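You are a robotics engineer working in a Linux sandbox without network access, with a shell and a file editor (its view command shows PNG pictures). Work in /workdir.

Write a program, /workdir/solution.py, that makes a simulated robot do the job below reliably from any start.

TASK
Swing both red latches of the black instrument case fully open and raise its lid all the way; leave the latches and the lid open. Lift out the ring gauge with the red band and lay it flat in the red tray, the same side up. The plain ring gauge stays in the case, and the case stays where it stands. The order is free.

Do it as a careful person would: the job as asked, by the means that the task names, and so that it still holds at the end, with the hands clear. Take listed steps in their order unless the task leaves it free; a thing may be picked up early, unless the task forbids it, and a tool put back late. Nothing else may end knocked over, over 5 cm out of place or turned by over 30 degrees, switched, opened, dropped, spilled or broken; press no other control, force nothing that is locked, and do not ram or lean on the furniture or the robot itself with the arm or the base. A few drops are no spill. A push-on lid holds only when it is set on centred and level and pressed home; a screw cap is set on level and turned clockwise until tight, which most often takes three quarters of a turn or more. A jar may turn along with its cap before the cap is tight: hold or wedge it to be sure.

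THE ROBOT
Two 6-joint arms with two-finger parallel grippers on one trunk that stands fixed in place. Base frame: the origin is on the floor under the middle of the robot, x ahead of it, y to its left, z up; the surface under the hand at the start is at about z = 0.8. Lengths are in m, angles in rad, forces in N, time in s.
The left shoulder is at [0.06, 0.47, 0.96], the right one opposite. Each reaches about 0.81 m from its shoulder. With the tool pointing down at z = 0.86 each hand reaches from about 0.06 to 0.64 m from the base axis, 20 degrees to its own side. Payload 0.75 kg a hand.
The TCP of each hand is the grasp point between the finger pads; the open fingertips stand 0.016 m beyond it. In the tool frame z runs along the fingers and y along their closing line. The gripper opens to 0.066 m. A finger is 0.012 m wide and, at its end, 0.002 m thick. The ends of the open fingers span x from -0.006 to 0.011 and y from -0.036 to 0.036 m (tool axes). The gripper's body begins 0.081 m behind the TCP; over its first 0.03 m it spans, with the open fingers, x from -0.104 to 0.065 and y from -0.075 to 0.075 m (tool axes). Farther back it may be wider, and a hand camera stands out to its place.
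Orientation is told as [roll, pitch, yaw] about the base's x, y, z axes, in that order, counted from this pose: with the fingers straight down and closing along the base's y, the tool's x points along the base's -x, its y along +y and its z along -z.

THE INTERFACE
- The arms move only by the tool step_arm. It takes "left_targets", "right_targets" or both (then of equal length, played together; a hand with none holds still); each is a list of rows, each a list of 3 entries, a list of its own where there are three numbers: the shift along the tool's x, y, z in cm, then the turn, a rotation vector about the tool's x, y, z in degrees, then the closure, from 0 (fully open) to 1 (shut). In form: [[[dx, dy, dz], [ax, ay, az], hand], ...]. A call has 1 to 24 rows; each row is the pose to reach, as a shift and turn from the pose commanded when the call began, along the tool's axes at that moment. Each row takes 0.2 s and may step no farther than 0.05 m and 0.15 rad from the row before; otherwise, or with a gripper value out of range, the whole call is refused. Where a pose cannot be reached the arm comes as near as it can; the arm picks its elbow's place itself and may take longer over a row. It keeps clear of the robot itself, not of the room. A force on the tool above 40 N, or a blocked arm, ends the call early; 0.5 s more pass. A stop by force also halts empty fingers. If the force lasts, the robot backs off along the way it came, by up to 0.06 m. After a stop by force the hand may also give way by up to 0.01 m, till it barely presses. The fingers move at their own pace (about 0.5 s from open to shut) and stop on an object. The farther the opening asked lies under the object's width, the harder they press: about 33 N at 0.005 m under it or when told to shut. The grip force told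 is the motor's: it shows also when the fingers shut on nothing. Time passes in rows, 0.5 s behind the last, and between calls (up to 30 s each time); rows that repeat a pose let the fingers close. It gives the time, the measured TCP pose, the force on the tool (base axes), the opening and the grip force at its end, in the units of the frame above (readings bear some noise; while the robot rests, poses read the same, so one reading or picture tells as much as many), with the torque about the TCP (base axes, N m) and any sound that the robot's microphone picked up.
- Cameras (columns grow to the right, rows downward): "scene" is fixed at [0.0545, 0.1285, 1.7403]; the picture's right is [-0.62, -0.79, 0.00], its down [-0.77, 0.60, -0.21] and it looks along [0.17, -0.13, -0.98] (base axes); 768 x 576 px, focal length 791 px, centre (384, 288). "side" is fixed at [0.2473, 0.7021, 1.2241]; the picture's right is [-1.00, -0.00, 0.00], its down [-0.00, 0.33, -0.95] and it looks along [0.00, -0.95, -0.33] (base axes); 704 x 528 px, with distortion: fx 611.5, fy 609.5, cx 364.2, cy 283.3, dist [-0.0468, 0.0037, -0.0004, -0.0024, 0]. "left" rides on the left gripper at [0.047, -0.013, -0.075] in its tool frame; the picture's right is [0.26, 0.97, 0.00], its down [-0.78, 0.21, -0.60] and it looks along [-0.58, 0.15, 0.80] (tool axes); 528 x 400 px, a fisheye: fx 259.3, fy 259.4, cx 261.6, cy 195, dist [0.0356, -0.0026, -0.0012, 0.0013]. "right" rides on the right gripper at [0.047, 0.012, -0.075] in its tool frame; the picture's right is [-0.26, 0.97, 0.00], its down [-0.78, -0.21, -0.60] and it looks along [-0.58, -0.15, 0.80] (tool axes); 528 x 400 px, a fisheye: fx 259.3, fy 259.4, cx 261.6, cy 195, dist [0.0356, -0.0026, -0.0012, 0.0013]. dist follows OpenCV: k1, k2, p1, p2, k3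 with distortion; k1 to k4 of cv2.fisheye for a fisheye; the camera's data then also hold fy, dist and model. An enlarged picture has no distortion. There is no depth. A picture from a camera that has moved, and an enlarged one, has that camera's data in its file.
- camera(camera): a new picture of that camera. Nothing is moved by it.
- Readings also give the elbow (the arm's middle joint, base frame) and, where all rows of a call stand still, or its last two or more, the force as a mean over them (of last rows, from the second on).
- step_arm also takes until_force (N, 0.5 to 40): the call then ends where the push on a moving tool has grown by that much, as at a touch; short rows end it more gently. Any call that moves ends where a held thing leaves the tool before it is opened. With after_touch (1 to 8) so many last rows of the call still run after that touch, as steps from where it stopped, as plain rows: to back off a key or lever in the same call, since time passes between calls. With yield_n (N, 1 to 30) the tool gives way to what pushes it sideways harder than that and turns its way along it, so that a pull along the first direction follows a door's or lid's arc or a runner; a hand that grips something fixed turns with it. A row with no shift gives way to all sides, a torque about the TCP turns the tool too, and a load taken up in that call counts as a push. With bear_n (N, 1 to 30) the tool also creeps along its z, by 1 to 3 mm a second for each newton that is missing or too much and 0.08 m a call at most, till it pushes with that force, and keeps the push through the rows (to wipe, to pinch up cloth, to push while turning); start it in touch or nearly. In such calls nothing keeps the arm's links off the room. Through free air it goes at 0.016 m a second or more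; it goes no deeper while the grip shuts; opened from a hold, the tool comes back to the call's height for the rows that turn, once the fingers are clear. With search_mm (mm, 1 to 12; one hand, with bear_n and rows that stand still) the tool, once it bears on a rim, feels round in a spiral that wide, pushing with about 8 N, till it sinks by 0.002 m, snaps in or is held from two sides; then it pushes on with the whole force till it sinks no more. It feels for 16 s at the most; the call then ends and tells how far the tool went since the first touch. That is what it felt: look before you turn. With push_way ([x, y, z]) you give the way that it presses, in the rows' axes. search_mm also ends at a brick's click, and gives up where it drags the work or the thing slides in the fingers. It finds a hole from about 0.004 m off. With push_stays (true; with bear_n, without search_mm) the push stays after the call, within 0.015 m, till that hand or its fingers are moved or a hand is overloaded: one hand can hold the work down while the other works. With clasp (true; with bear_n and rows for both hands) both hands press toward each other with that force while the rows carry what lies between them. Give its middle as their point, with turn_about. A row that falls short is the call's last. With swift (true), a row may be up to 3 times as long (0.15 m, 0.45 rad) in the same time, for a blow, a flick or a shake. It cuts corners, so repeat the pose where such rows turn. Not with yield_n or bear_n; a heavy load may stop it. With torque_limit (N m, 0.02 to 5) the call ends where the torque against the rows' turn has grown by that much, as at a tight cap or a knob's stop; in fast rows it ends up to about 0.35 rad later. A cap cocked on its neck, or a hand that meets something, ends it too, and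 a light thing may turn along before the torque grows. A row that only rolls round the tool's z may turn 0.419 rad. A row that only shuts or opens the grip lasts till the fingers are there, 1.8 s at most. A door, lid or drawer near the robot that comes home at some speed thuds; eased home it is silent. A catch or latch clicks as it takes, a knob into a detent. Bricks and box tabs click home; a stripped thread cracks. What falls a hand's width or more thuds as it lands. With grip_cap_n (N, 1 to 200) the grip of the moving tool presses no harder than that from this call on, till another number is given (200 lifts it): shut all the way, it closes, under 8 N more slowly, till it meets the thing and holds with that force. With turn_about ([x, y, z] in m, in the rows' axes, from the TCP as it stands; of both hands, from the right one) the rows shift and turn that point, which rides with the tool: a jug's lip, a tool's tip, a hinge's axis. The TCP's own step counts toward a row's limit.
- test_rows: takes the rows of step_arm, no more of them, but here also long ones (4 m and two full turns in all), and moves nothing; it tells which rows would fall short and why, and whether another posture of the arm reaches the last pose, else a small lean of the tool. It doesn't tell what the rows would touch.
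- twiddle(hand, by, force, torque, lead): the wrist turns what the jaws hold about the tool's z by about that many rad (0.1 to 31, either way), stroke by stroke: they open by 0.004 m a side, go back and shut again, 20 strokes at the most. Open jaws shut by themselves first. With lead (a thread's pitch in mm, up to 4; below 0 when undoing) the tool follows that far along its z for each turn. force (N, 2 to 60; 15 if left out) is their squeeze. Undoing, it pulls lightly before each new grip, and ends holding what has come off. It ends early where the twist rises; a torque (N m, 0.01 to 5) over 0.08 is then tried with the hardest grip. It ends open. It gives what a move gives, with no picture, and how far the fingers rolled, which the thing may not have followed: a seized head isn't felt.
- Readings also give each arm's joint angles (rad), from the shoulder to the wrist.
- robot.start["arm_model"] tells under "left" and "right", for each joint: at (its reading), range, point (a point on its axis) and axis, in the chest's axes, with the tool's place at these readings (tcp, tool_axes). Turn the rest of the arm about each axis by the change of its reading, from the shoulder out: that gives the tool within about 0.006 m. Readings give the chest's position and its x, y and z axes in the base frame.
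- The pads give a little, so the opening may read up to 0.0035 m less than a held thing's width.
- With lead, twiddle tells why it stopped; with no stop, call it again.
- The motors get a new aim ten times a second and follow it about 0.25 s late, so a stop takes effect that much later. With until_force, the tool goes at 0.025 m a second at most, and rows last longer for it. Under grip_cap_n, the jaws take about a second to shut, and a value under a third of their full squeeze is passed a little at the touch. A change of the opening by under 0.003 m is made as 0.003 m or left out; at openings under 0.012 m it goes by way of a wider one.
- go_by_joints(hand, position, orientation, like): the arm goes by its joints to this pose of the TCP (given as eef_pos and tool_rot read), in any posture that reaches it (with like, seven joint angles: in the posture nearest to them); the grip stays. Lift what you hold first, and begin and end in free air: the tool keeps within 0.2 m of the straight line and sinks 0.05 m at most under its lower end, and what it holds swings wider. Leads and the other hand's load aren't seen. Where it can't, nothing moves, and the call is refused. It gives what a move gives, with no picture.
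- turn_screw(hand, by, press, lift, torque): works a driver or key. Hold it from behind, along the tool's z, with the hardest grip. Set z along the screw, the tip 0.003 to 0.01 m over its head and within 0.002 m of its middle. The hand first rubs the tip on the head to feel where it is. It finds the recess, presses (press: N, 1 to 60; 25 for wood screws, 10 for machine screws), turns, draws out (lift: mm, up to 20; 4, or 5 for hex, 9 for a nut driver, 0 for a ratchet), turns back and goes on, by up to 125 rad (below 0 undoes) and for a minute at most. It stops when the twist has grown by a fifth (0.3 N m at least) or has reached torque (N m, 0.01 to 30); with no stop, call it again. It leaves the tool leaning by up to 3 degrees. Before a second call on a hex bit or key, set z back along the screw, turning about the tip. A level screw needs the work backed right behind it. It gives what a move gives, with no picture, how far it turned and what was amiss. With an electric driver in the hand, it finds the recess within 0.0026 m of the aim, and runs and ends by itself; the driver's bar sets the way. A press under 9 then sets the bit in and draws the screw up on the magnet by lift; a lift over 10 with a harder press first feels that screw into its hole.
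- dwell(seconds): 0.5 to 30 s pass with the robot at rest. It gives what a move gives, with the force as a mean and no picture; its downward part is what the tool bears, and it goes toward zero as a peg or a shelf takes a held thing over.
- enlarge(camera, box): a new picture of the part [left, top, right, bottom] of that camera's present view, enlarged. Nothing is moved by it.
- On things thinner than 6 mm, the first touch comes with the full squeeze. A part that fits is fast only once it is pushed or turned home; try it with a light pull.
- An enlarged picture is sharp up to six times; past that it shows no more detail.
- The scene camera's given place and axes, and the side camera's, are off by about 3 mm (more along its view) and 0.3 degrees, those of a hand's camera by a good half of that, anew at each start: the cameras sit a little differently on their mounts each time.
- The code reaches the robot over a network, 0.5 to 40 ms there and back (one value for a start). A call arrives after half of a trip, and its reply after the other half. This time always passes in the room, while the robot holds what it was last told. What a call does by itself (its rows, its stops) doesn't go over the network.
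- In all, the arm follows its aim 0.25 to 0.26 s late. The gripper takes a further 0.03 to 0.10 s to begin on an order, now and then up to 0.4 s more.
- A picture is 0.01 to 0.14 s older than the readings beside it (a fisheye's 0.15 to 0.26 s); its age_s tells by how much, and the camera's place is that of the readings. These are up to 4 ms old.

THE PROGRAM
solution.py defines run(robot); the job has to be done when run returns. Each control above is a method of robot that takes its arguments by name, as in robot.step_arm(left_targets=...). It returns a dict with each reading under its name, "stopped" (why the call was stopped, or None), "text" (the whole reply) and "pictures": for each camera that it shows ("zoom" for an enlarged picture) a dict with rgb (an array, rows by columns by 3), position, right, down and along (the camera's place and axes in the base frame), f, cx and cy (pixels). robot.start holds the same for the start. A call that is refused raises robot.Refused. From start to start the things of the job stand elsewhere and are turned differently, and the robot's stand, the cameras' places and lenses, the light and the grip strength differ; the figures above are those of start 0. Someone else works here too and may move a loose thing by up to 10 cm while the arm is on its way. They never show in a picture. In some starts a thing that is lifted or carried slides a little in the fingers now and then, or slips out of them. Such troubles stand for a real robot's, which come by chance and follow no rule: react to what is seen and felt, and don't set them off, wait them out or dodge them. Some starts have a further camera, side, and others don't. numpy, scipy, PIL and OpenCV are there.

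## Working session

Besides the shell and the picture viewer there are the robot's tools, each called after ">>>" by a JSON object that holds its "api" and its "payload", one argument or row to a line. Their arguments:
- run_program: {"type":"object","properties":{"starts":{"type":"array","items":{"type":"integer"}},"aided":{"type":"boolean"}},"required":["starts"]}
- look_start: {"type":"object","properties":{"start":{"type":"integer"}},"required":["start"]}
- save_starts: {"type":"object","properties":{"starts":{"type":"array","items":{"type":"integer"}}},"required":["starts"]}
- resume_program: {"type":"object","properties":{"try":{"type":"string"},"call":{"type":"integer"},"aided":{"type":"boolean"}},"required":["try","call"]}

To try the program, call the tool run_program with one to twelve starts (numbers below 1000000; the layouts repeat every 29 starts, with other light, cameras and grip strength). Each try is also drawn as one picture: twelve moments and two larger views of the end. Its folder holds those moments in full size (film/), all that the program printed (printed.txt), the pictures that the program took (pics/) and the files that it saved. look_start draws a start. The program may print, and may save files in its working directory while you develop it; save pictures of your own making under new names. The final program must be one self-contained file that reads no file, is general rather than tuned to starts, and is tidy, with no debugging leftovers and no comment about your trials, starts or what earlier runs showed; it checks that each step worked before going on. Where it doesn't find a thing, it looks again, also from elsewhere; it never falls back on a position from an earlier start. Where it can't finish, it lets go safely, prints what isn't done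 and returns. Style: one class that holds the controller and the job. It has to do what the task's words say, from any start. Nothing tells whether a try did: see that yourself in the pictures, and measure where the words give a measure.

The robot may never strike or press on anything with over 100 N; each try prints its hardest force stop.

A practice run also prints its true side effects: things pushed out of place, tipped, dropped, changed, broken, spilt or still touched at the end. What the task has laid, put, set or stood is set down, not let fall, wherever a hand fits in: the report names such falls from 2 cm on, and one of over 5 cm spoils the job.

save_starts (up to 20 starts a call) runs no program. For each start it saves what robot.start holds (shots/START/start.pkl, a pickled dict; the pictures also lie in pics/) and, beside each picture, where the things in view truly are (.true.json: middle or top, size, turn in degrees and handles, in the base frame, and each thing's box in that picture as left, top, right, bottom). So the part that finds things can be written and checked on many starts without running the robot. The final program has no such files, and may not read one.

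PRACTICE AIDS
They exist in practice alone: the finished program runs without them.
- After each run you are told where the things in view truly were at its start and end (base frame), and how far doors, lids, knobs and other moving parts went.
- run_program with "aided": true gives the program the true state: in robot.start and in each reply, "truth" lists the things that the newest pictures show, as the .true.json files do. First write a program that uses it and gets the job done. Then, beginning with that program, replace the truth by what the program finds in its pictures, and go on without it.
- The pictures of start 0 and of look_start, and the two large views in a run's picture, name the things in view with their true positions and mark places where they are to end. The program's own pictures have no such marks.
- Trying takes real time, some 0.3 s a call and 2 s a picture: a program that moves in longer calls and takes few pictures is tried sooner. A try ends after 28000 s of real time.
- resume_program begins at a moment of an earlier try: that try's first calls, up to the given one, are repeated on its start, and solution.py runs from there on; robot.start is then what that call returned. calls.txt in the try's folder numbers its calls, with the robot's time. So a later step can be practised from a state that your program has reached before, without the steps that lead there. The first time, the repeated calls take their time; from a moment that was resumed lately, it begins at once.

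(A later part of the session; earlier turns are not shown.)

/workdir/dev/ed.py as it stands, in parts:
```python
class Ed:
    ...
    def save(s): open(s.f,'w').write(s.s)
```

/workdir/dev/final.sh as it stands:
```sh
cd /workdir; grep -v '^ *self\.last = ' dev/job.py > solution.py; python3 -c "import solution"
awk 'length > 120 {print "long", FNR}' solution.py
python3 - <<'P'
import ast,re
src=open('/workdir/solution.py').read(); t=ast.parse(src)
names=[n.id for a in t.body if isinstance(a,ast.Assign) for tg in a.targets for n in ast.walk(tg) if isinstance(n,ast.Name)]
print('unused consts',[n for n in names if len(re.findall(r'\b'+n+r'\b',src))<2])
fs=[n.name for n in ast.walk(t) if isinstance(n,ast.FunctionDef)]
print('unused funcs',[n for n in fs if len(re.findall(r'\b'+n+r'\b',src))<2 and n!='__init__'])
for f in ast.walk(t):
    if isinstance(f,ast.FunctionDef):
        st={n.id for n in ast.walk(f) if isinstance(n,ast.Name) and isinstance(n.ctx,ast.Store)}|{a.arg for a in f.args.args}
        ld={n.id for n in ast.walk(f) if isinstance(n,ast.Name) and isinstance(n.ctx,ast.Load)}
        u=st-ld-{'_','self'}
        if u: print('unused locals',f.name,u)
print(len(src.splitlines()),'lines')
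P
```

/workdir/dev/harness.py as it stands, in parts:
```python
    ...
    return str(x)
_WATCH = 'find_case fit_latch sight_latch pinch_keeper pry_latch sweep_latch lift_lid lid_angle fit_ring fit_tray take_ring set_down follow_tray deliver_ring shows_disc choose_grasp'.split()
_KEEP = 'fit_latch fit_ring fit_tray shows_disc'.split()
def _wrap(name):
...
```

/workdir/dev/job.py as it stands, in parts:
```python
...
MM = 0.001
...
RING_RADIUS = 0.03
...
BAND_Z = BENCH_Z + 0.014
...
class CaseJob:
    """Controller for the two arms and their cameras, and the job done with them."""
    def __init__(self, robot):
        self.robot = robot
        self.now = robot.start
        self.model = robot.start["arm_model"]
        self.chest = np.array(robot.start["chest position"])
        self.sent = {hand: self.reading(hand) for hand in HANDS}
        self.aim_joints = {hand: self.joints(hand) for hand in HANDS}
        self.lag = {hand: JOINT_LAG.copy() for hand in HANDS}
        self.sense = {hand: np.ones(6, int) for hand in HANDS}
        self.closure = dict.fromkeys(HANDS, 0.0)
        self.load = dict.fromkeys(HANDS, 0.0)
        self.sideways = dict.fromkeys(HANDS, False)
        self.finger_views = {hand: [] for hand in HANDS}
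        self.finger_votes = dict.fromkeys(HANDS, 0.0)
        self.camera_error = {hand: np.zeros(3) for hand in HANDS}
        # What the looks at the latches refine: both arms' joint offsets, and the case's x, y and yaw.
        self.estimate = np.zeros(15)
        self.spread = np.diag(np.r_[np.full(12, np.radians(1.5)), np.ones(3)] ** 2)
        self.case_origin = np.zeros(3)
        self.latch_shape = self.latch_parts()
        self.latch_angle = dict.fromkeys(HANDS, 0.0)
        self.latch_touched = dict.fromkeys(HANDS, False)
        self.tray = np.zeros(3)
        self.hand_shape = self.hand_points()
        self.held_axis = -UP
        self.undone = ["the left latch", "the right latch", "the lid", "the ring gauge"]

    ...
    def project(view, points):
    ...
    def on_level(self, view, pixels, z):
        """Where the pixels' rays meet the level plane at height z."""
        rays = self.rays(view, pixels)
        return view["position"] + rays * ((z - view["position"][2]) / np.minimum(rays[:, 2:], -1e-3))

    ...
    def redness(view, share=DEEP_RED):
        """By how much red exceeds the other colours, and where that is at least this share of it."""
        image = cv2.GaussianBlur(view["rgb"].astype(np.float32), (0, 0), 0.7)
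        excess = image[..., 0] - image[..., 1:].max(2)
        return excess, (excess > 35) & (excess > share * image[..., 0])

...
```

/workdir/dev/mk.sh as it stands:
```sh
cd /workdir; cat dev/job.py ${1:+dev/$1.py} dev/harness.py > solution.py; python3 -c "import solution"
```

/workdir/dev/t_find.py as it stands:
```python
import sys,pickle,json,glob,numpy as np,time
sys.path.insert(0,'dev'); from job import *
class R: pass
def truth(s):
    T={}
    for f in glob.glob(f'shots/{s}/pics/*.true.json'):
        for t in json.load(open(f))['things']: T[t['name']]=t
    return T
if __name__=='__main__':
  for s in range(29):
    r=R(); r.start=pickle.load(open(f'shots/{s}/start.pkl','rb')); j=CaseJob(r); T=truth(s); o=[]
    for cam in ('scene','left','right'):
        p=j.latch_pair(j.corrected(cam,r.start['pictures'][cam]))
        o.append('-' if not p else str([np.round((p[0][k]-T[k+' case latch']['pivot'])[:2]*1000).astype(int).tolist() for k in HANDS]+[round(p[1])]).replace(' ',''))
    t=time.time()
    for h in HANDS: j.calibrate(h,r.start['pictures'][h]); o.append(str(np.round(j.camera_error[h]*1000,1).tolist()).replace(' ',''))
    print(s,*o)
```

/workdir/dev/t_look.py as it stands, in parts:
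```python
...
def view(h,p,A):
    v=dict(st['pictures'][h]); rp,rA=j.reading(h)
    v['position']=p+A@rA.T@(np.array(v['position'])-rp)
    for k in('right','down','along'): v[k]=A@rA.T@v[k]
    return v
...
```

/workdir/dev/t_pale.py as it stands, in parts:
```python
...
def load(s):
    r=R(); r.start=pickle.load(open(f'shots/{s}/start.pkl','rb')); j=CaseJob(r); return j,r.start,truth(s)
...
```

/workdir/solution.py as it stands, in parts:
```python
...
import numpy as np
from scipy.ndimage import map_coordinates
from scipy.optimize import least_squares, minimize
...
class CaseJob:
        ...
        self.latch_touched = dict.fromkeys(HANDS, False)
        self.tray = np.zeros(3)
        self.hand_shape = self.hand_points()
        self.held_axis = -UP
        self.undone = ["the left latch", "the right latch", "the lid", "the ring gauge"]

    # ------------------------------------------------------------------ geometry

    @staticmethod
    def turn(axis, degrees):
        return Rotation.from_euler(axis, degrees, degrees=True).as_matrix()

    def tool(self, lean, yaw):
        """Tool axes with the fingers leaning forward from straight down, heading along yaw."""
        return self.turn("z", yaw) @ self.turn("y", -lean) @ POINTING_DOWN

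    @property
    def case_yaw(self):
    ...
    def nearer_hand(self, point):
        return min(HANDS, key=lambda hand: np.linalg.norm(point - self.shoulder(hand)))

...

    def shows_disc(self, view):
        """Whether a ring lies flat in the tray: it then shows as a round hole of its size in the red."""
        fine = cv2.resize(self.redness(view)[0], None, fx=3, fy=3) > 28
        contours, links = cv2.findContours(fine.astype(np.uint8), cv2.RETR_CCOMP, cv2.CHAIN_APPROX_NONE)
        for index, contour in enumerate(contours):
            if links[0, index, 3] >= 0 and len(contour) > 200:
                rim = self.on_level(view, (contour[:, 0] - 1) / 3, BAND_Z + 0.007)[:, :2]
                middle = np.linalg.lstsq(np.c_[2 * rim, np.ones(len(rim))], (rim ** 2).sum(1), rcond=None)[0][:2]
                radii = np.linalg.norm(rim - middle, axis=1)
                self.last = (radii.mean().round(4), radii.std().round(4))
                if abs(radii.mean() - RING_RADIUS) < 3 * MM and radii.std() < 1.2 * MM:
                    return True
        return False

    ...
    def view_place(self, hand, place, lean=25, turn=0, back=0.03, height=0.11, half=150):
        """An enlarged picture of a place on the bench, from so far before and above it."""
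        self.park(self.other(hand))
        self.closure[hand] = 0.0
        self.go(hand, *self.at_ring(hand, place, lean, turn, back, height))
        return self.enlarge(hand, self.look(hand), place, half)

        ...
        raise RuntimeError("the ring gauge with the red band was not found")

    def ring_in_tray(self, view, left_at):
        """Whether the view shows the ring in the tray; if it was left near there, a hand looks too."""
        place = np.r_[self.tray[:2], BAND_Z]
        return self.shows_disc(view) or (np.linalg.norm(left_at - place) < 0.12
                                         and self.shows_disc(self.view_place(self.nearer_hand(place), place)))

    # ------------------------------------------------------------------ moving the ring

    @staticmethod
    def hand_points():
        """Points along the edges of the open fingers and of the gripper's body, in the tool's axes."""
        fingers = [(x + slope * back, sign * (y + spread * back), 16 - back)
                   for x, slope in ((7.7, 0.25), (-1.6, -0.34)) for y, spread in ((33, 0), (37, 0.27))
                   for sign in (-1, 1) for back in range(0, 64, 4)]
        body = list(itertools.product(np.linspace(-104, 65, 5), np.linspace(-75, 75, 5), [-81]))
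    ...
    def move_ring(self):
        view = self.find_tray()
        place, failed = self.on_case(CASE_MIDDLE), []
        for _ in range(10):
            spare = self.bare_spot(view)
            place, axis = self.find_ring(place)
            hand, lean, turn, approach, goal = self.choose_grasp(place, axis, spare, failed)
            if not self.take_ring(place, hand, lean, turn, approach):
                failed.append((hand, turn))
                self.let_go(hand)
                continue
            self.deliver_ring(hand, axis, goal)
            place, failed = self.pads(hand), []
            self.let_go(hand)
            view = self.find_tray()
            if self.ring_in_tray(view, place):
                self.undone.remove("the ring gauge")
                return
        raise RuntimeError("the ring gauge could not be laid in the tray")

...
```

>>> {"api": "run_program", "payload": {
  "starts": [88,92,95,97],
  "aided": true
}}

```text
start 88: the program ran to its end; ended at 269 s after 176 calls; force stops 0; side effects: none; picture: runs/042_start88/film.png
truly, at the start (base frame, m): left case latch middle [0.391, 0.209, 0.836], turned to 0.0 degrees (shut 0.0, open 80.0); right case latch middle [0.391, 0.025, 0.836], turned to 0.0 degrees (shut 0.0, open 80.0); instrument case lid middle [0.49, 0.117, 0.85], turned to -0.0 degrees (shut 0.0, open 100.0); red-banded ring gauge middle [0.49, 0.067, 0.814], turned -88.0 degrees; scrap tray middle [0.412, -0.207, 0.812], turned 92.0 degrees; instrument case middle [0.483, 0.117, 0.818], turned -90.0 degrees; plain impact blank middle [0.45, 0.405, 0.809], turned -86.0 degrees; projector lamp switch middle [0.585, -0.2, 0.86], turned to -0.0 degrees (shut 0.0, open 70.0); plain impact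 blank middle [0.49, 0.405, 0.809], turned -87.0 degrees; plain impact blank middle [0.53, 0.405, 0.809], turned -88.0 degrees
truly, at the end (base frame, m): left case latch middle [0.387, 0.211, 0.817], turned to 80.0 degrees (shut 0.0, open 80.0); right case latch middle [0.386, 0.027, 0.817], turned to 80.0 degrees (shut 0.0, open 80.0); instrument case lid middle [0.618, 0.118, 0.923], turned to 100.0 degrees (shut 0.0, open 100.0); red-banded ring gauge middle [0.41, -0.205, 0.813], turned -114.0 degrees; scrap tray middle [0.412, -0.207, 0.812], turned 93.0 degrees; plain impact blank middle [0.45, 0.405, 0.809], turned -86.0 degrees; notched impact bar middle [0.45, 0.495, 0.809], turned -89.0 degrees; plain impact blank middle [0.49, 0.405, 0.809], turned -87.0 degrees; steel specimen tray middle [0.49, 0.45, 0.808], turned -90.0 degrees; notched impact bar middle [0.49, 0.495, 0.809], turned -92.0 degrees; test order middle [0.51, -0.5, 0.8], its own corners [[0.398, -0.437, 0.801], [0.413, -0.585, 0.8], [0.622, -0.563, 0.8], [0.607, -0.415, 0.8]], 100% lying open; plain impact blank middle [0.53, 0.405, 0.809], turned -88.0 degrees; notched impact bar middle [0.53, 0.495, 0.809], turned -94.0 degrees
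truly, parts that move: left case latch turns from 0 (shut) to 80 (open) degrees: 0 at the start, 0 to 80 on the way, 80 at the end; right case latch turns from 0 (shut) to 80 (open) degrees: 0 at the start, 0 to 80 on the way, 80 at the end; instrument case lid turns from 0 (shut) to 100 (open) degrees: -0 at the start, -0 to 100 on the way, 100 at the end; projector lamp switch turns from 0 (shut) to 70 (open) degrees: -0 at the start, -0 to -0 on the way, -0 at the end; projector focus dial turns from 0 (shut) to 200 (open) degrees: -0 at the start, -0 to -0 on the way, -0 at the end; middle window bench drawer slides from 0 (shut) to 380 (open) mm: 0 at the start, 0 to 0 on the way, 0 at the end; notching machine wheel turns from 0 (shut) to 720 (open) degrees: 0 at the start, 0 to 0 on the way, 0 at the end; right window bench top drawer slides from 0 (shut) to 380 (open) mm: 0 at the start, 0 to 0 on the way, 0 at the end
The job is done.

start 92: the program ran to its end; ended at 218 s after 144 calls; force stops 0; side effects: none; picture: runs/042_start92/film.png
truly, at the start (base frame, m): left case latch middle [0.304, 0.062, 0.836], turned to 0.0 degrees (shut 0.0, open 80.0); right case latch middle [0.304, -0.122, 0.836], turned to 0.0 degrees (shut 0.0, open 80.0); instrument case lid middle [0.403, -0.03, 0.85], turned to -0.0 degrees (shut 0.0, open 100.0); scrap tray middle [0.439, -0.357, 0.812], turned -179.0 degrees; thread ring gauge middle [0.403, 0.02, 0.814], turned -88.0 degrees; instrument case middle [0.396, -0.03, 0.818], turned -90.0 degrees; projector lamp switch middle [0.535, -0.25, 0.86], turned to -0.0 degrees (shut 0.0, open 70.0); projector focus dial middle [0.535, -0.33, 0.86], turned to -0.0 degrees (shut 0.0, open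 200.0)
truly, at the end (base frame, m): left case latch middle [0.296, 0.064, 0.817], turned to 80.0 degrees (shut 0.0, open 80.0); right case latch middle [0.295, -0.12, 0.817], turned to 80.0 degrees (shut 0.0, open 80.0); instrument case lid middle [0.527, -0.029, 0.923], turned to 99.6 degrees (shut 0.0, open 100.0); red-banded ring gauge middle [0.438, -0.356, 0.813], turned -121.0 degrees; scrap tray middle [0.439, -0.357, 0.812], turned -179.0 degrees; notched impact bar middle [0.4, 0.445, 0.809], turned -89.0 degrees; plain impact blank middle [0.4, 0.355, 0.809], turned -86.0 degrees; notched impact bar middle [0.44, 0.445, 0.809], turned -92.0 degrees; steel specimen tray middle [0.44, 0.4, 0.808], turned -90.0 degrees; plain impact blank middle [0.44, 0.355, 0.809], turned -87.0 degrees; notched impact bar middle [0.48, 0.445, 0.809], turned -94.0 degrees; plain impact blank middle [0.48, 0.355, 0.809], turned -88.0 degrees; projector focus dial middle [0.535, -0.33, 0.86], turned to -0.0 degrees (shut 0.0, open 200.0); test order middle [0.46, -0.55, 0.8], its own corners [[0.348, -0.487, 0.801], [0.363, -0.635, 0.8], [0.572, -0.613, 0.8], [0.557, -0.465, 0.8]], 100% lying open; projector lamp switch middle [0.535, -0.25, 0.86], turned to -0.0 degrees (shut 0.0, open 70.0); cooling bath temperature dial middle [0.555, 0.6, 0.865], turned to -0.0 degrees (shut 0.0, open 120.0)
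truly, parts that move: left case latch turns from 0 (shut) to 80 (open) degrees: 0 at the start, 0 to 80 on the way, 80 at the end; right case latch turns from 0 (shut) to 80 (open) degrees: 0 at the start, 0 to 80 on the way, 80 at the end; instrument case lid turns from 0 (shut) to 100 (open) degrees: -0 at the start, -0 to 99.6 on the way, 99.6 at the end; projector lamp switch turns from 0 (shut) to 70 (open) degrees: -0 at the start, -0 to -0 on the way, -0 at the end; projector focus dial turns from 0 (shut) to 200 (open) degrees: -0 at the start, -0 to -0 on the way, -0 at the end; cooling bath power switch turns from 0 (shut) to 70 (open) degrees: -0 at the start, -0 to -0 on the way, -0 at the end; middle window bench drawer slides from 0 (shut) to 380 (open) mm: 0 at the start, 0 to 0 on the way, 0 at the end; right window bench top drawer slides from 0 (shut) to 380 (open) mm: 0 at the start, 0 to 0 on the way, 0 at the end
The job is done.

start 95: the program ran to its end; ended at 220 s after 144 calls; force stops 0; side effects: none; picture: runs/042_start95/film.png
truly, at the start (base frame, m): left case latch middle [0.391, 0.307, 0.836], turned to 0.0 degrees (shut 0.0, open 80.0); right case latch middle [0.391, 0.123, 0.836], turned to 0.0 degrees (shut 0.0, open 80.0); instrument case lid middle [0.49, 0.215, 0.85], turned to -0.0 degrees (shut 0.0, open 100.0); red-banded ring gauge middle [0.49, 0.165, 0.814], turned -88.0 degrees; scrap tray middle [0.456, -0.002, 0.812], turned -71.0 degrees; plain impact blank middle [0.45, 0.405, 0.809], turned -86.0 degrees; plain impact blank middle [0.49, 0.405, 0.809], turned -87.0 degrees; instrument case middle [0.483, 0.215, 0.818], turned -90.0 degrees; steel specimen tray middle [0.49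, 0.45, 0.808], turned -90.0 degrees; notched impact bar middle [0.45, 0.495, 0.809], turned -89.0 degrees; plain impact blank middle [0.53, 0.405, 0.809], turned -88.0 degrees; notched impact bar middle [0.49, 0.495, 0.809], turned -92.0 degrees; notched impact bar middle [0.53, 0.495, 0.809], turned -94.0 degrees; notching machine clamp lever middle [0.74, 0.285, 1.023], turned to 0.0 degrees (shut 0.0, open 70.0); test order middle [0.51, -0.5, 0.8], its own corners [[0.398, -0.437, 0.801], [0.413, -0.585, 0.8], [0.622, -0.563, 0.8], [0.607, -0.415, 0.8]], 100% lying open; cooling bath power switch middle [0.605, 0.56, 0.865], turned to -0.0 degrees (shut 0.0, open 70.0)
truly, at the end (base frame, m): left case latch middle [0.382, 0.308, 0.817], turned to 80.0 degrees (shut 0.0, open 80.0); right case latch middle [0.382, 0.124, 0.817], turned to 80.0 degrees (shut 0.0, open 80.0); instrument case lid middle [0.614, 0.215, 0.923], turned to 100.0 degrees (shut 0.0, open 100.0); red-banded ring gauge middle [0.455, 0.002, 0.813], turned -103.0 degrees; scrap tray middle [0.456, -0.002, 0.812], turned -72.0 degrees; plain impact blank middle [0.45, 0.405, 0.809], turned -86.0 degrees; notched impact bar middle [0.45, 0.495, 0.809], turned -89.0 degrees; plain impact blank middle [0.49, 0.405, 0.809], turned -87.0 degrees; steel specimen tray middle [0.49, 0.45, 0.808], turned -90.0 degrees; notched impact bar middle [0.49, 0.495, 0.809], turned -92.0 degrees; test order middle [0.51, -0.5, 0.8], its own corners [[0.398, -0.437, 0.801], [0.413, -0.585, 0.8], [0.622, -0.563, 0.8], [0.607, -0.415, 0.8]], 100% lying open; plain impact blank middle [0.53, 0.405, 0.809], turned -88.0 degrees; thread ring gauge middle [0.494, 0.265, 0.814], turned -88.0 degrees; notched impact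 bar middle [0.53, 0.495, 0.809], turned -94.0 degrees; instrument case middle [0.487, 0.215, 0.818], turned -90.0 degrees
truly, parts that move: left case latch turns from 0 (shut) to 80 (open) degrees: 0 at the start, 0 to 80 on the way, 80 at the end; right case latch turns from 0 (shut) to 80 (open) degrees: 0 at the start, 0 to 80 on the way, 80 at the end; instrument case lid turns from 0 (shut) to 100 (open) degrees: -0 at the start, -0 to 100 on the way, 100 at the end; notching machine clamp lever turns from 0 (shut) to 70 (open) degrees: 0 at the start, 0 to 0 on the way, 0 at the end; cooling bath power switch turns from 0 (shut) to 70 (open) degrees: -0 at the start, -0 to -0 on the way, -0 at the end; projector lamp switch turns from 0 (shut) to 70 (open) degrees: -0 at the start, -0 to -0 on the way, -0 at the end; projector focus dial turns from 0 (shut) to 200 (open) degrees: -0 at the start, -0 to -0 on the way, -0 at the end; middle window bench drawer slides from 0 (shut) to 380 (open) mm: 0 at the start, 0 to 0 on the way, 0 at the end
The job is done.

start 97: the program ran to its end; ended at 229 s after 145 calls; force stops 0; side effects: none; picture: runs/042_start97/film.png
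truly, at the start (base frame, m): left case latch middle [0.362, 0.162, 0.836], turned to 0.0 degrees (shut 0.0, open 80.0); right case latch middle [0.362, -0.022, 0.836], turned to 0.0 degrees (shut 0.0, open 80.0); instrument case lid middle [0.461, 0.07, 0.85], turned to -0.0 degrees (shut 0.0, open 100.0); scrap tray middle [0.357, -0.268, 0.812], turned -16.0 degrees; projector lamp switch middle [0.485, -0.15, 0.86], turned to -0.0 degrees (shut 0.0, open 70.0); projector focus dial middle [0.485, -0.23, 0.86], turned to -0.0 degrees (shut 0.0, open 200.0); instrument case middle [0.454, 0.07, 0.818], turned -90.0 degrees; notching machine clamp lever middle [0.64, 0.335, 1.023], turned to 0.0 degrees (shut 0.0, open 70.0); notching ram middle [0.693, 0.28, 1.163], slid to 0.0 (shut 0.0, open 0.12); notching machine wheel middle [0.66, 0.154, 0.923], turned to 0.0 degrees (shut 0.0, open 720.0); plain impact blank middle [0.35, 0.455, 0.809], turned -86.0 degrees; plain impact blank middle [0.39, 0.455, 0.809], turned -87.0 degrees; plain impact blank middle [0.43, 0.455, 0.809], turned -88.0 degrees
truly, at the end (base frame, m): left case latch middle [0.323, 0.134, 0.817], turned to 80.0 degrees (shut 0.0, open 80.0); right case latch middle [0.352, -0.048, 0.817], turned to 80.0 degrees (shut 0.0, open 80.0); instrument case lid middle [0.566, 0.079, 0.923], turned to 100.0 degrees (shut 0.0, open 100.0); red-banded ring gauge middle [0.354, -0.267, 0.813], turned -97.0 degrees; scrap tray middle [0.355, -0.267, 0.812], turned -16.0 degrees; plain impact blank middle [0.35, 0.455, 0.809], turned -86.0 degrees; plain impact blank middle [0.39, 0.455, 0.809], turned -87.0 degrees; notched impact bar middle [0.35, 0.545, 0.809], turned -89.0 degrees; steel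 specimen tray middle [0.39, 0.5, 0.808], turned -90.0 degrees; notched impact bar middle [0.39, 0.545, 0.809], turned -92.0 degrees; test order middle [0.41, -0.45, 0.8], its own corners [[0.298, -0.387, 0.801], [0.313, -0.535, 0.8], [0.522, -0.513, 0.8], [0.507, -0.365, 0.8]], 100% lying open; plain impact blank middle [0.43, 0.455, 0.809], turned -88.0 degrees; notched impact bar middle [0.43, 0.545, 0.809], turned -94.0 degrees; projector focus dial middle [0.485, -0.23, 0.86], turned to -0.0 degrees (shut 0.0, open 200.0); cooling bath power switch middle [0.505, 0.61, 0.865], turned to -0.0 degrees (shut 0.0, open 70.0); notching machine clamp lever middle [0.64, 0.335, 1.023], turned to 0.0 degrees (shut 0.0, open 70.0)
truly, parts that move: left case latch turns from 0 (shut) to 80 (open) degrees: 0 at the start, 0 to 80 on the way, 80 at the end; right case latch turns from 0 (shut) to 80 (open) degrees: 0 at the start, 0 to 80 on the way, 80 at the end; instrument case lid turns from 0 (shut) to 100 (open) degrees: -0 at the start, -0 to 100 on the way, 100 at the end; projector lamp switch turns from 0 (shut) to 70 (open) degrees: -0 at the start, -0 to -0 on the way, -0 at the end; projector focus dial turns from 0 (shut) to 200 (open) degrees: -0 at the start, -0 to -0 on the way, -0 at the end; notching machine clamp lever turns from 0 (shut) to 70 (open) degrees: 0 at the start, 0 to 0 on the way, 0 at the end; notching ram slides from 0 (shut) to 120 (open) mm: 0 at the start, 0 to 0 on the way, 0 at the end; notching machine wheel turns from 0 (shut) to 720 (open) degrees: 0 at the start, 0 to 0 on the way, 0 at the end
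The job is done.
```

```bash
cd /workdir && for s in 88 92 95 97; do echo $s; grep -h 'find_case\|STOPPED\|SHORT\|EXC' runs/042_start$s/dev.txt | cut -c1-90; done; for s in 89 93 95 97; do echo $s; ls runs/034_start$s/pics | grep png | grep -v 'zoom\|000_' | sed 's/.png//;s/_\(.\).*/\1/' | tr '\n' ' '; echo; grep go_by runs/034_start$s/calls.txt | cut -d' ' -f1 | tr '\n' ' '; echo; done; sh dev/final.sh; cp solution.py dev/old/final_v10.py; diff dev/old/final_v9.py solution.py | grep -c '^[<>]'
```

```text
88
6 find_case -> None ([405.3,115.0,819.0],0.302) | L0(0,0,0) R0(0,0,0) lid-0.0
138 SHORT ["row 1 (row 1: the arm can't take that pose from this posture; short by 0.0 m a
92
6 find_case -> None ([318.2,-23.7,819.0],1.284) | L0(0,0,0) R0(0,0,0) lid-0.0
95
9 find_case -> None ([394.7,208.4,819.0],-3.021) | L0(0,0,0) R0(0,0,0) lid-0.0
97
6 find_case -> None ([393.0,59.0,819.0],0.205) | L0(0,0,0) R0(0,0,0) lid-0.0
106 find_case -> None ([357.4,41.4,819.0],8.963) | L80(-26,-25,0) R80(2,-23,0) lid100.0 ri
89
003s 005r 009r 013r 025r 034r 042l 045l 050l 060l 070l 078l 082l 085l 105l 114l 122l 127s 130l 138r 158s 161l 164l 185s 188l 196r 206s 207r 216s 
4 33 34 62 126 
93
004s 006r 010r 014r 026r 036r 044l 047l 052l 064l 074l 083l 087l 092l 111l 121l 130l 135s 138l 145r 161s 164r 168r 181s 182r 191s 
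4 34 35 65 129 
95
003s 005r 009r 013r 025r 035r 043l 047l 051l 060l 070l 079l 083l 088l 107l 117l 126l 131s 134l 139l 156s 159l 163l 175s 176l 185s 
4 34 35 62 125 
97
004s 006r 010r 013r 022r 031r 039l 042l 046l 054l 063l 072l 076l 081l 100l 109l 118l 122s 125l 133r 154s 157r 161r 166r 175s 176r 185s 
4 29 30 55 122 
unused consts []
unused funcs []
1207 lines
24
```

```bash
cd /workdir && python3 - <<'E'
import sys,json,numpy as np,cv2; sys.path.insert(0,'dev')
from t_pale import *
rows=[]
for s,ns in((89,(127,158,185)),(93,(135,161)),(95,(131,156)),(97,(122,154))):
    for n in ns:
        f=f'runs/034_start{s}/pics/{n}_scene.png'; v=json.load(open(f[:-3]+'json')); im=cv2.imread(f); T=truth(s%29); c=np.array(T['instrument case lid']['centre'])
        y,x=np.meshgrid(np.linspace(c[1]+.14,c[1]-.42,392),np.linspace(c[0]+.11,c[0]-.17,196))
        u=CaseJob.project(dict(v,position=np.array(v['position'])),np.c_[x.ravel(),y.ravel(),np.full(x.size,.82)]).reshape(196,392,2).astype(np.float32)
        t=cv2.remap(im,u[...,0],u[...,1],1); cv2.putText(t,f'{s} {n}',(3,14),0,.5,(0,255,255)); rows.append(t)
cv2.imwrite('/tmp/q.png',np.vstack([np.hstack(rows[i:i+3]) for i in(0,3,6)]))
E
for a in 89:126 93:129 95:125 97:122; do s=${a%:*}; n=${a#*:}; sed -n "$((n-6)),$((n+1))p" runs/034_start$s/calls.txt | awk '{printf "%s:%s%s ",$1,$2,substr($4,1,1)}'; echo; done
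```

```text
120:173.4s 121:175.6s 122:176.7s 123:178.8s 124:179.8s 125:181.9s 126:182.7g 127:183.6s 
123:175.4s 124:176.3s 125:178.4s 126:179.6s 127:181.7s 128:183.8s 129:184.6g 130:185.5s 
119:164.2s 120:165.1s 121:166.0s 122:168.2s 123:169.3s 124:171.3s 125:172.1g 126:173.0s 
116:169.9s 117:172.0s 118:172.9s 119:176.2s 120:177.1s 121:179.2s 122:179.9g 123:180.8s 
```

View /tmp/q.png

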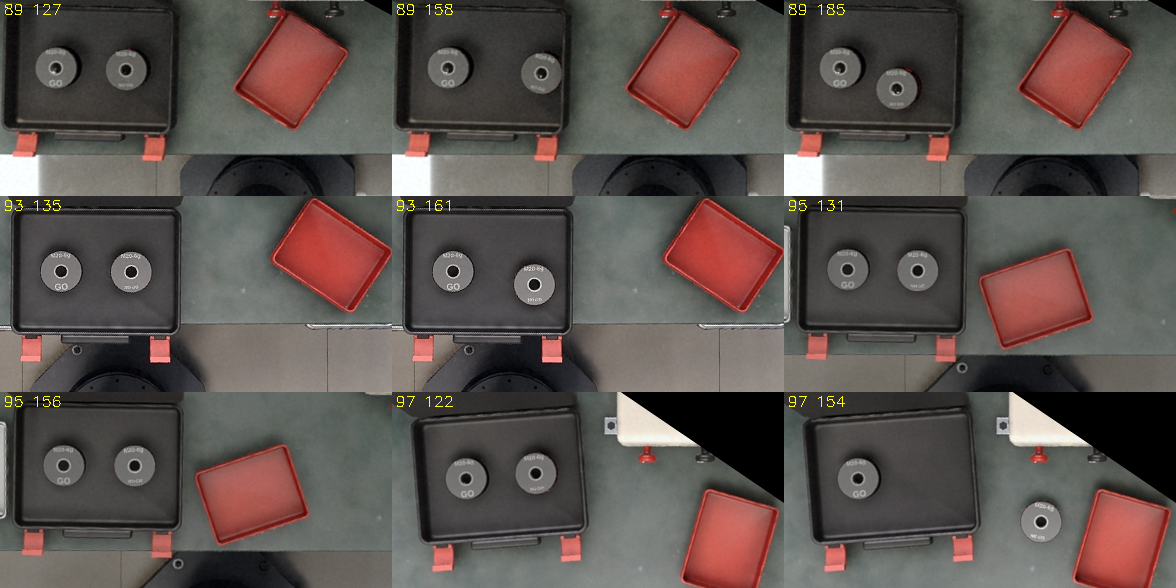

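```bash
cd /workdir; cat > dev/t_side.py <<'E'
import sys; sys.path.insert(0,'dev')
from t_pale import *
j=load(0)[0]
def disc(view):
    fine = cv2.resize(j.redness(view)[0], None, fx=3, fy=3) > 28
    contours, links = cv2.findContours(fine.astype(np.uint8), cv2.RETR_CCOMP, cv2.CHAIN_APPROX_NONE)
    for index, contour in enumerate(contours):
        if links[0, index, 3] >= 0 and len(contour) > 200:
            rim = j.on_level(view, (contour[:, 0] - 1) / 3, BAND_Z + 0.007)[:, :2]
            middle = np.linalg.lstsq(np.c_[2 * rim, np.ones(len(rim))], (rim ** 2).sum(1), rcond=None)[0][:2]
            radii = np.linalg.norm(rim - middle, axis=1)
            if abs(radii.mean() - RING_RADIUS) < 3 * MM and radii.std() < 1.2 * MM: return middle
from scipy.ndimage import median_filter, uniform_filter1d
def score(view,m):
    P=(np.arange(.015,.0245,.001)[:,None]*np.exp(1j*np.radians(np.arange(0,360,2)))).ravel()
    u=j.project(view,np.c_[m[0]+P.real,m[1]+P.imag,np.full(len(P),BAND_Z+.008)])
    g=map_coordinates(view['rgb'].mean(2),u.T[::-1],order=1).reshape(-1,180)
    d=abs(g-median_filter(g,(1,15),mode='wrap')).mean(0); d=uniform_filter1d(d,20,mode='wrap')
    return d.max(),d.min(),g
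out=[]
for d in sorted(glob.glob('runs/0[23]*_start*')):
    f=sorted(glob.glob(d+'/pics/*_scene.png'))
    if len(f)<3: continue
    v=json.load(open(f[-1][:-3]+'json')); v['rgb']=np.array(Image.open(f[-1]).convert('RGB')); v['position']=np.array(v['position'])
    m=disc(v)
    if m is None: continue
    a,b,g=score(v,m); u,w=j.project(v,np.r_[m,.82])[0].astype(int)
    out.append((round(a,1),round(b,1),int(g.mean()),d[5:],cv2.resize(v['rgb'][max(w-32,0):w+32,max(u-32,0):u+32,::-1],(150,150),interpolation=2)))
out.sort(key=lambda r:r[0]/r[1]); print(len(out)); [print(*r[:4]) for r in out[:10]]; print('max noise',sorted(float(r[1]) for r in out)[-4:],'min sig',sorted(float(r[0]) for r in out)[:6])
cv2.imwrite('/tmp/q.png',np.hstack([r[4] for r in out[:8]]))
E
python3 dev/t_side.py
```

```text
99
0.3 0.1 66 029_start48
0.4 0.1 41 029_start51
4.6 0.9 88 031_start74
4.1 0.8 102 026_start31
4.0 0.7 116 024_start23
5.1 0.8 112 022_start11
4.5 0.7 110 028_start57
4.5 0.7 123 030_start63
6.4 0.9 122 034_start89
4.5 0.6 104 031_start83
max noise [0.8, 0.9, 0.9, 0.9] min sig [0.3, 0.4, 3.6, 3.7, 3.9, 4.0]/workdir/dev/t_side.py:29: RuntimeWarning: divide by zero encountered in scalar divide
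  out.sort(key=lambda r:r[0]/r[1]); print(len(out)); [print(*r[:4]) for r in out[:10]]; print('max noise',sorted(float(r[1]) for r in out)[-4:],'min sig',sorted(float(r[0]) for r in out)[:6])
```

View /tmp/q.png

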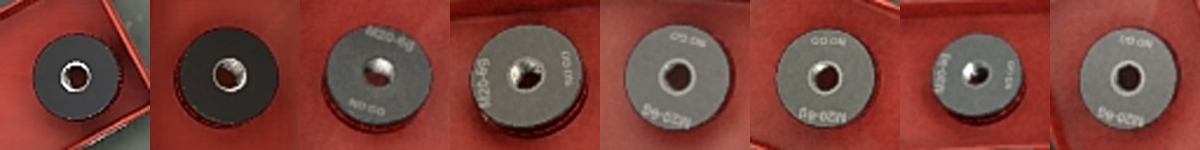

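```bash
cd /workdir && python3 - <<'E'
import sys,re; sys.path.insert(0,'dev'); from ed import Ed
e=Ed()
e.rep("from scipy.ndimage import map_coordinates","from scipy.ndimage import map_coordinates, median_filter, uniform_filter1d")
e.cut("    def shows_disc(self, view):","    @staticmethod\n    def beyond_box",'''    def fit_disc(self, view):
        """The middle of the top of a ring that lies flat in the tray, a round hole in the red; or None."""
        fine = cv2.resize(self.redness(view)[0], None, fx=3, fy=3) > 28
        contours, links = cv2.findContours(fine.astype(np.uint8), cv2.RETR_CCOMP, cv2.CHAIN_APPROX_NONE)
        for index, contour in enumerate(contours):
            if links[0, index, 3] >= 0 and len(contour) > 200:
                rim = self.on_level(view, (contour[:, 0] - 1) / 3, BAND_Z + 0.007)[:, :2]
                middle = np.linalg.lstsq(np.c_[2 * rim, np.ones(len(rim))], (rim ** 2).sum(1), rcond=None)[0][:2]
                radii = np.linalg.norm(rim - middle, axis=1)
                if abs(radii.mean() - RING_RADIUS) < 3 * MM and radii.std() < 1.2 * MM:
                    return np.r_[middle, BAND_Z + 0.008]
        return None

    def shows_underside(self, view, top):
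        """Whether the ring's face there is the dark, blank one rather than the lettered one."""
        circles = np.outer(np.arange(15, 25) * MM, np.exp(1j * np.radians(np.arange(0, 360, 2)))).ravel()
        where = self.project(view, top + np.c_[circles.real, circles.imag, np.zeros(len(circles))])
        face = map_coordinates(view["rgb"].mean(2), where.T[::-1], order=1).reshape(-1, 180)
        strokes = abs(face - median_filter(face, (1, 15), mode="wrap")).mean(0)
        return face.mean() < 130 and uniform_filter1d(strokes, 20, mode="wrap").max() < 1.5

''')
e.cut("    def ring_in_tray(self, view, left_at):","    # ------------------------------------------------------------------ moving the ring",'''    def check_tray(self, view, left_at):
        """Whether the ring lies in the tray as it should; if it was left near there, a hand looks too."""
        place = np.r_[self.tray[:2], BAND_Z]
        top = self.fit_disc(view)
        if top is None and np.linalg.norm(left_at - place) < 0.12:
            view = self.view_place(self.nearer_hand(place), place)
            top = self.fit_disc(view)
        if top is not None and self.shows_underside(view, top):
            raise RuntimeError("the ring gauge lies in the tray, but it has turned over on its way")
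        return top is not None

''')
e.rep("self.ring_in_tray(view, place)","self.check_tray(view, place)")
e.save()
h=open('dev/harness.py').read().replace("deliver_ring shows_disc","deliver_ring fit_disc shows_underside").replace("fit_tray shows_disc'","fit_tray fit_disc'"); open('dev/harness.py','w').write(h)
E
cat > dev/t_side2.py <<'E'
import sys; sys.path.insert(0,'dev')
from t_pale import *
j=load(0)[0]; n=0; under=[]; nh=0
for d in sorted(glob.glob('runs/0[234]*_start*')):
    f=sorted(glob.glob(d+'/pics/*_scene.png'))
    if len(f)>=3:
        v=json.load(open(f[-1][:-3]+'json')); v['rgb']=np.array(Image.open(f[-1]).convert('RGB')); v['position']=np.array(v['position'])
        t=j.fit_disc(v)
        if t is not None:
            n+=1
            if j.shows_underside(v,t): under.append(d)
    if os.path.exists(d+'/kept.pkl'):
        for k in pickle.load(open(d+'/kept.pkl','rb')):
            if k['name']=='shows_disc' and k['args'][0]['position'][2]<1.3:
                v=k['args'][0]; t=j.fit_disc(v)
                if t is not None:
                    nh+=1
                    if j.shows_underside(v,t): under.append(d+' hand')
print(n,nh,under)
E
python3 dev/t_side2.py; sh dev/final.sh; cp solution.py dev/old/final_v10.py; grep -n 'shows_disc\|ring_in_tray\|self.last' solution.py
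```

```text
103 6 ['runs/029_start48', 'runs/029_start51']
unused consts []
unused funcs []
1220 lines
```

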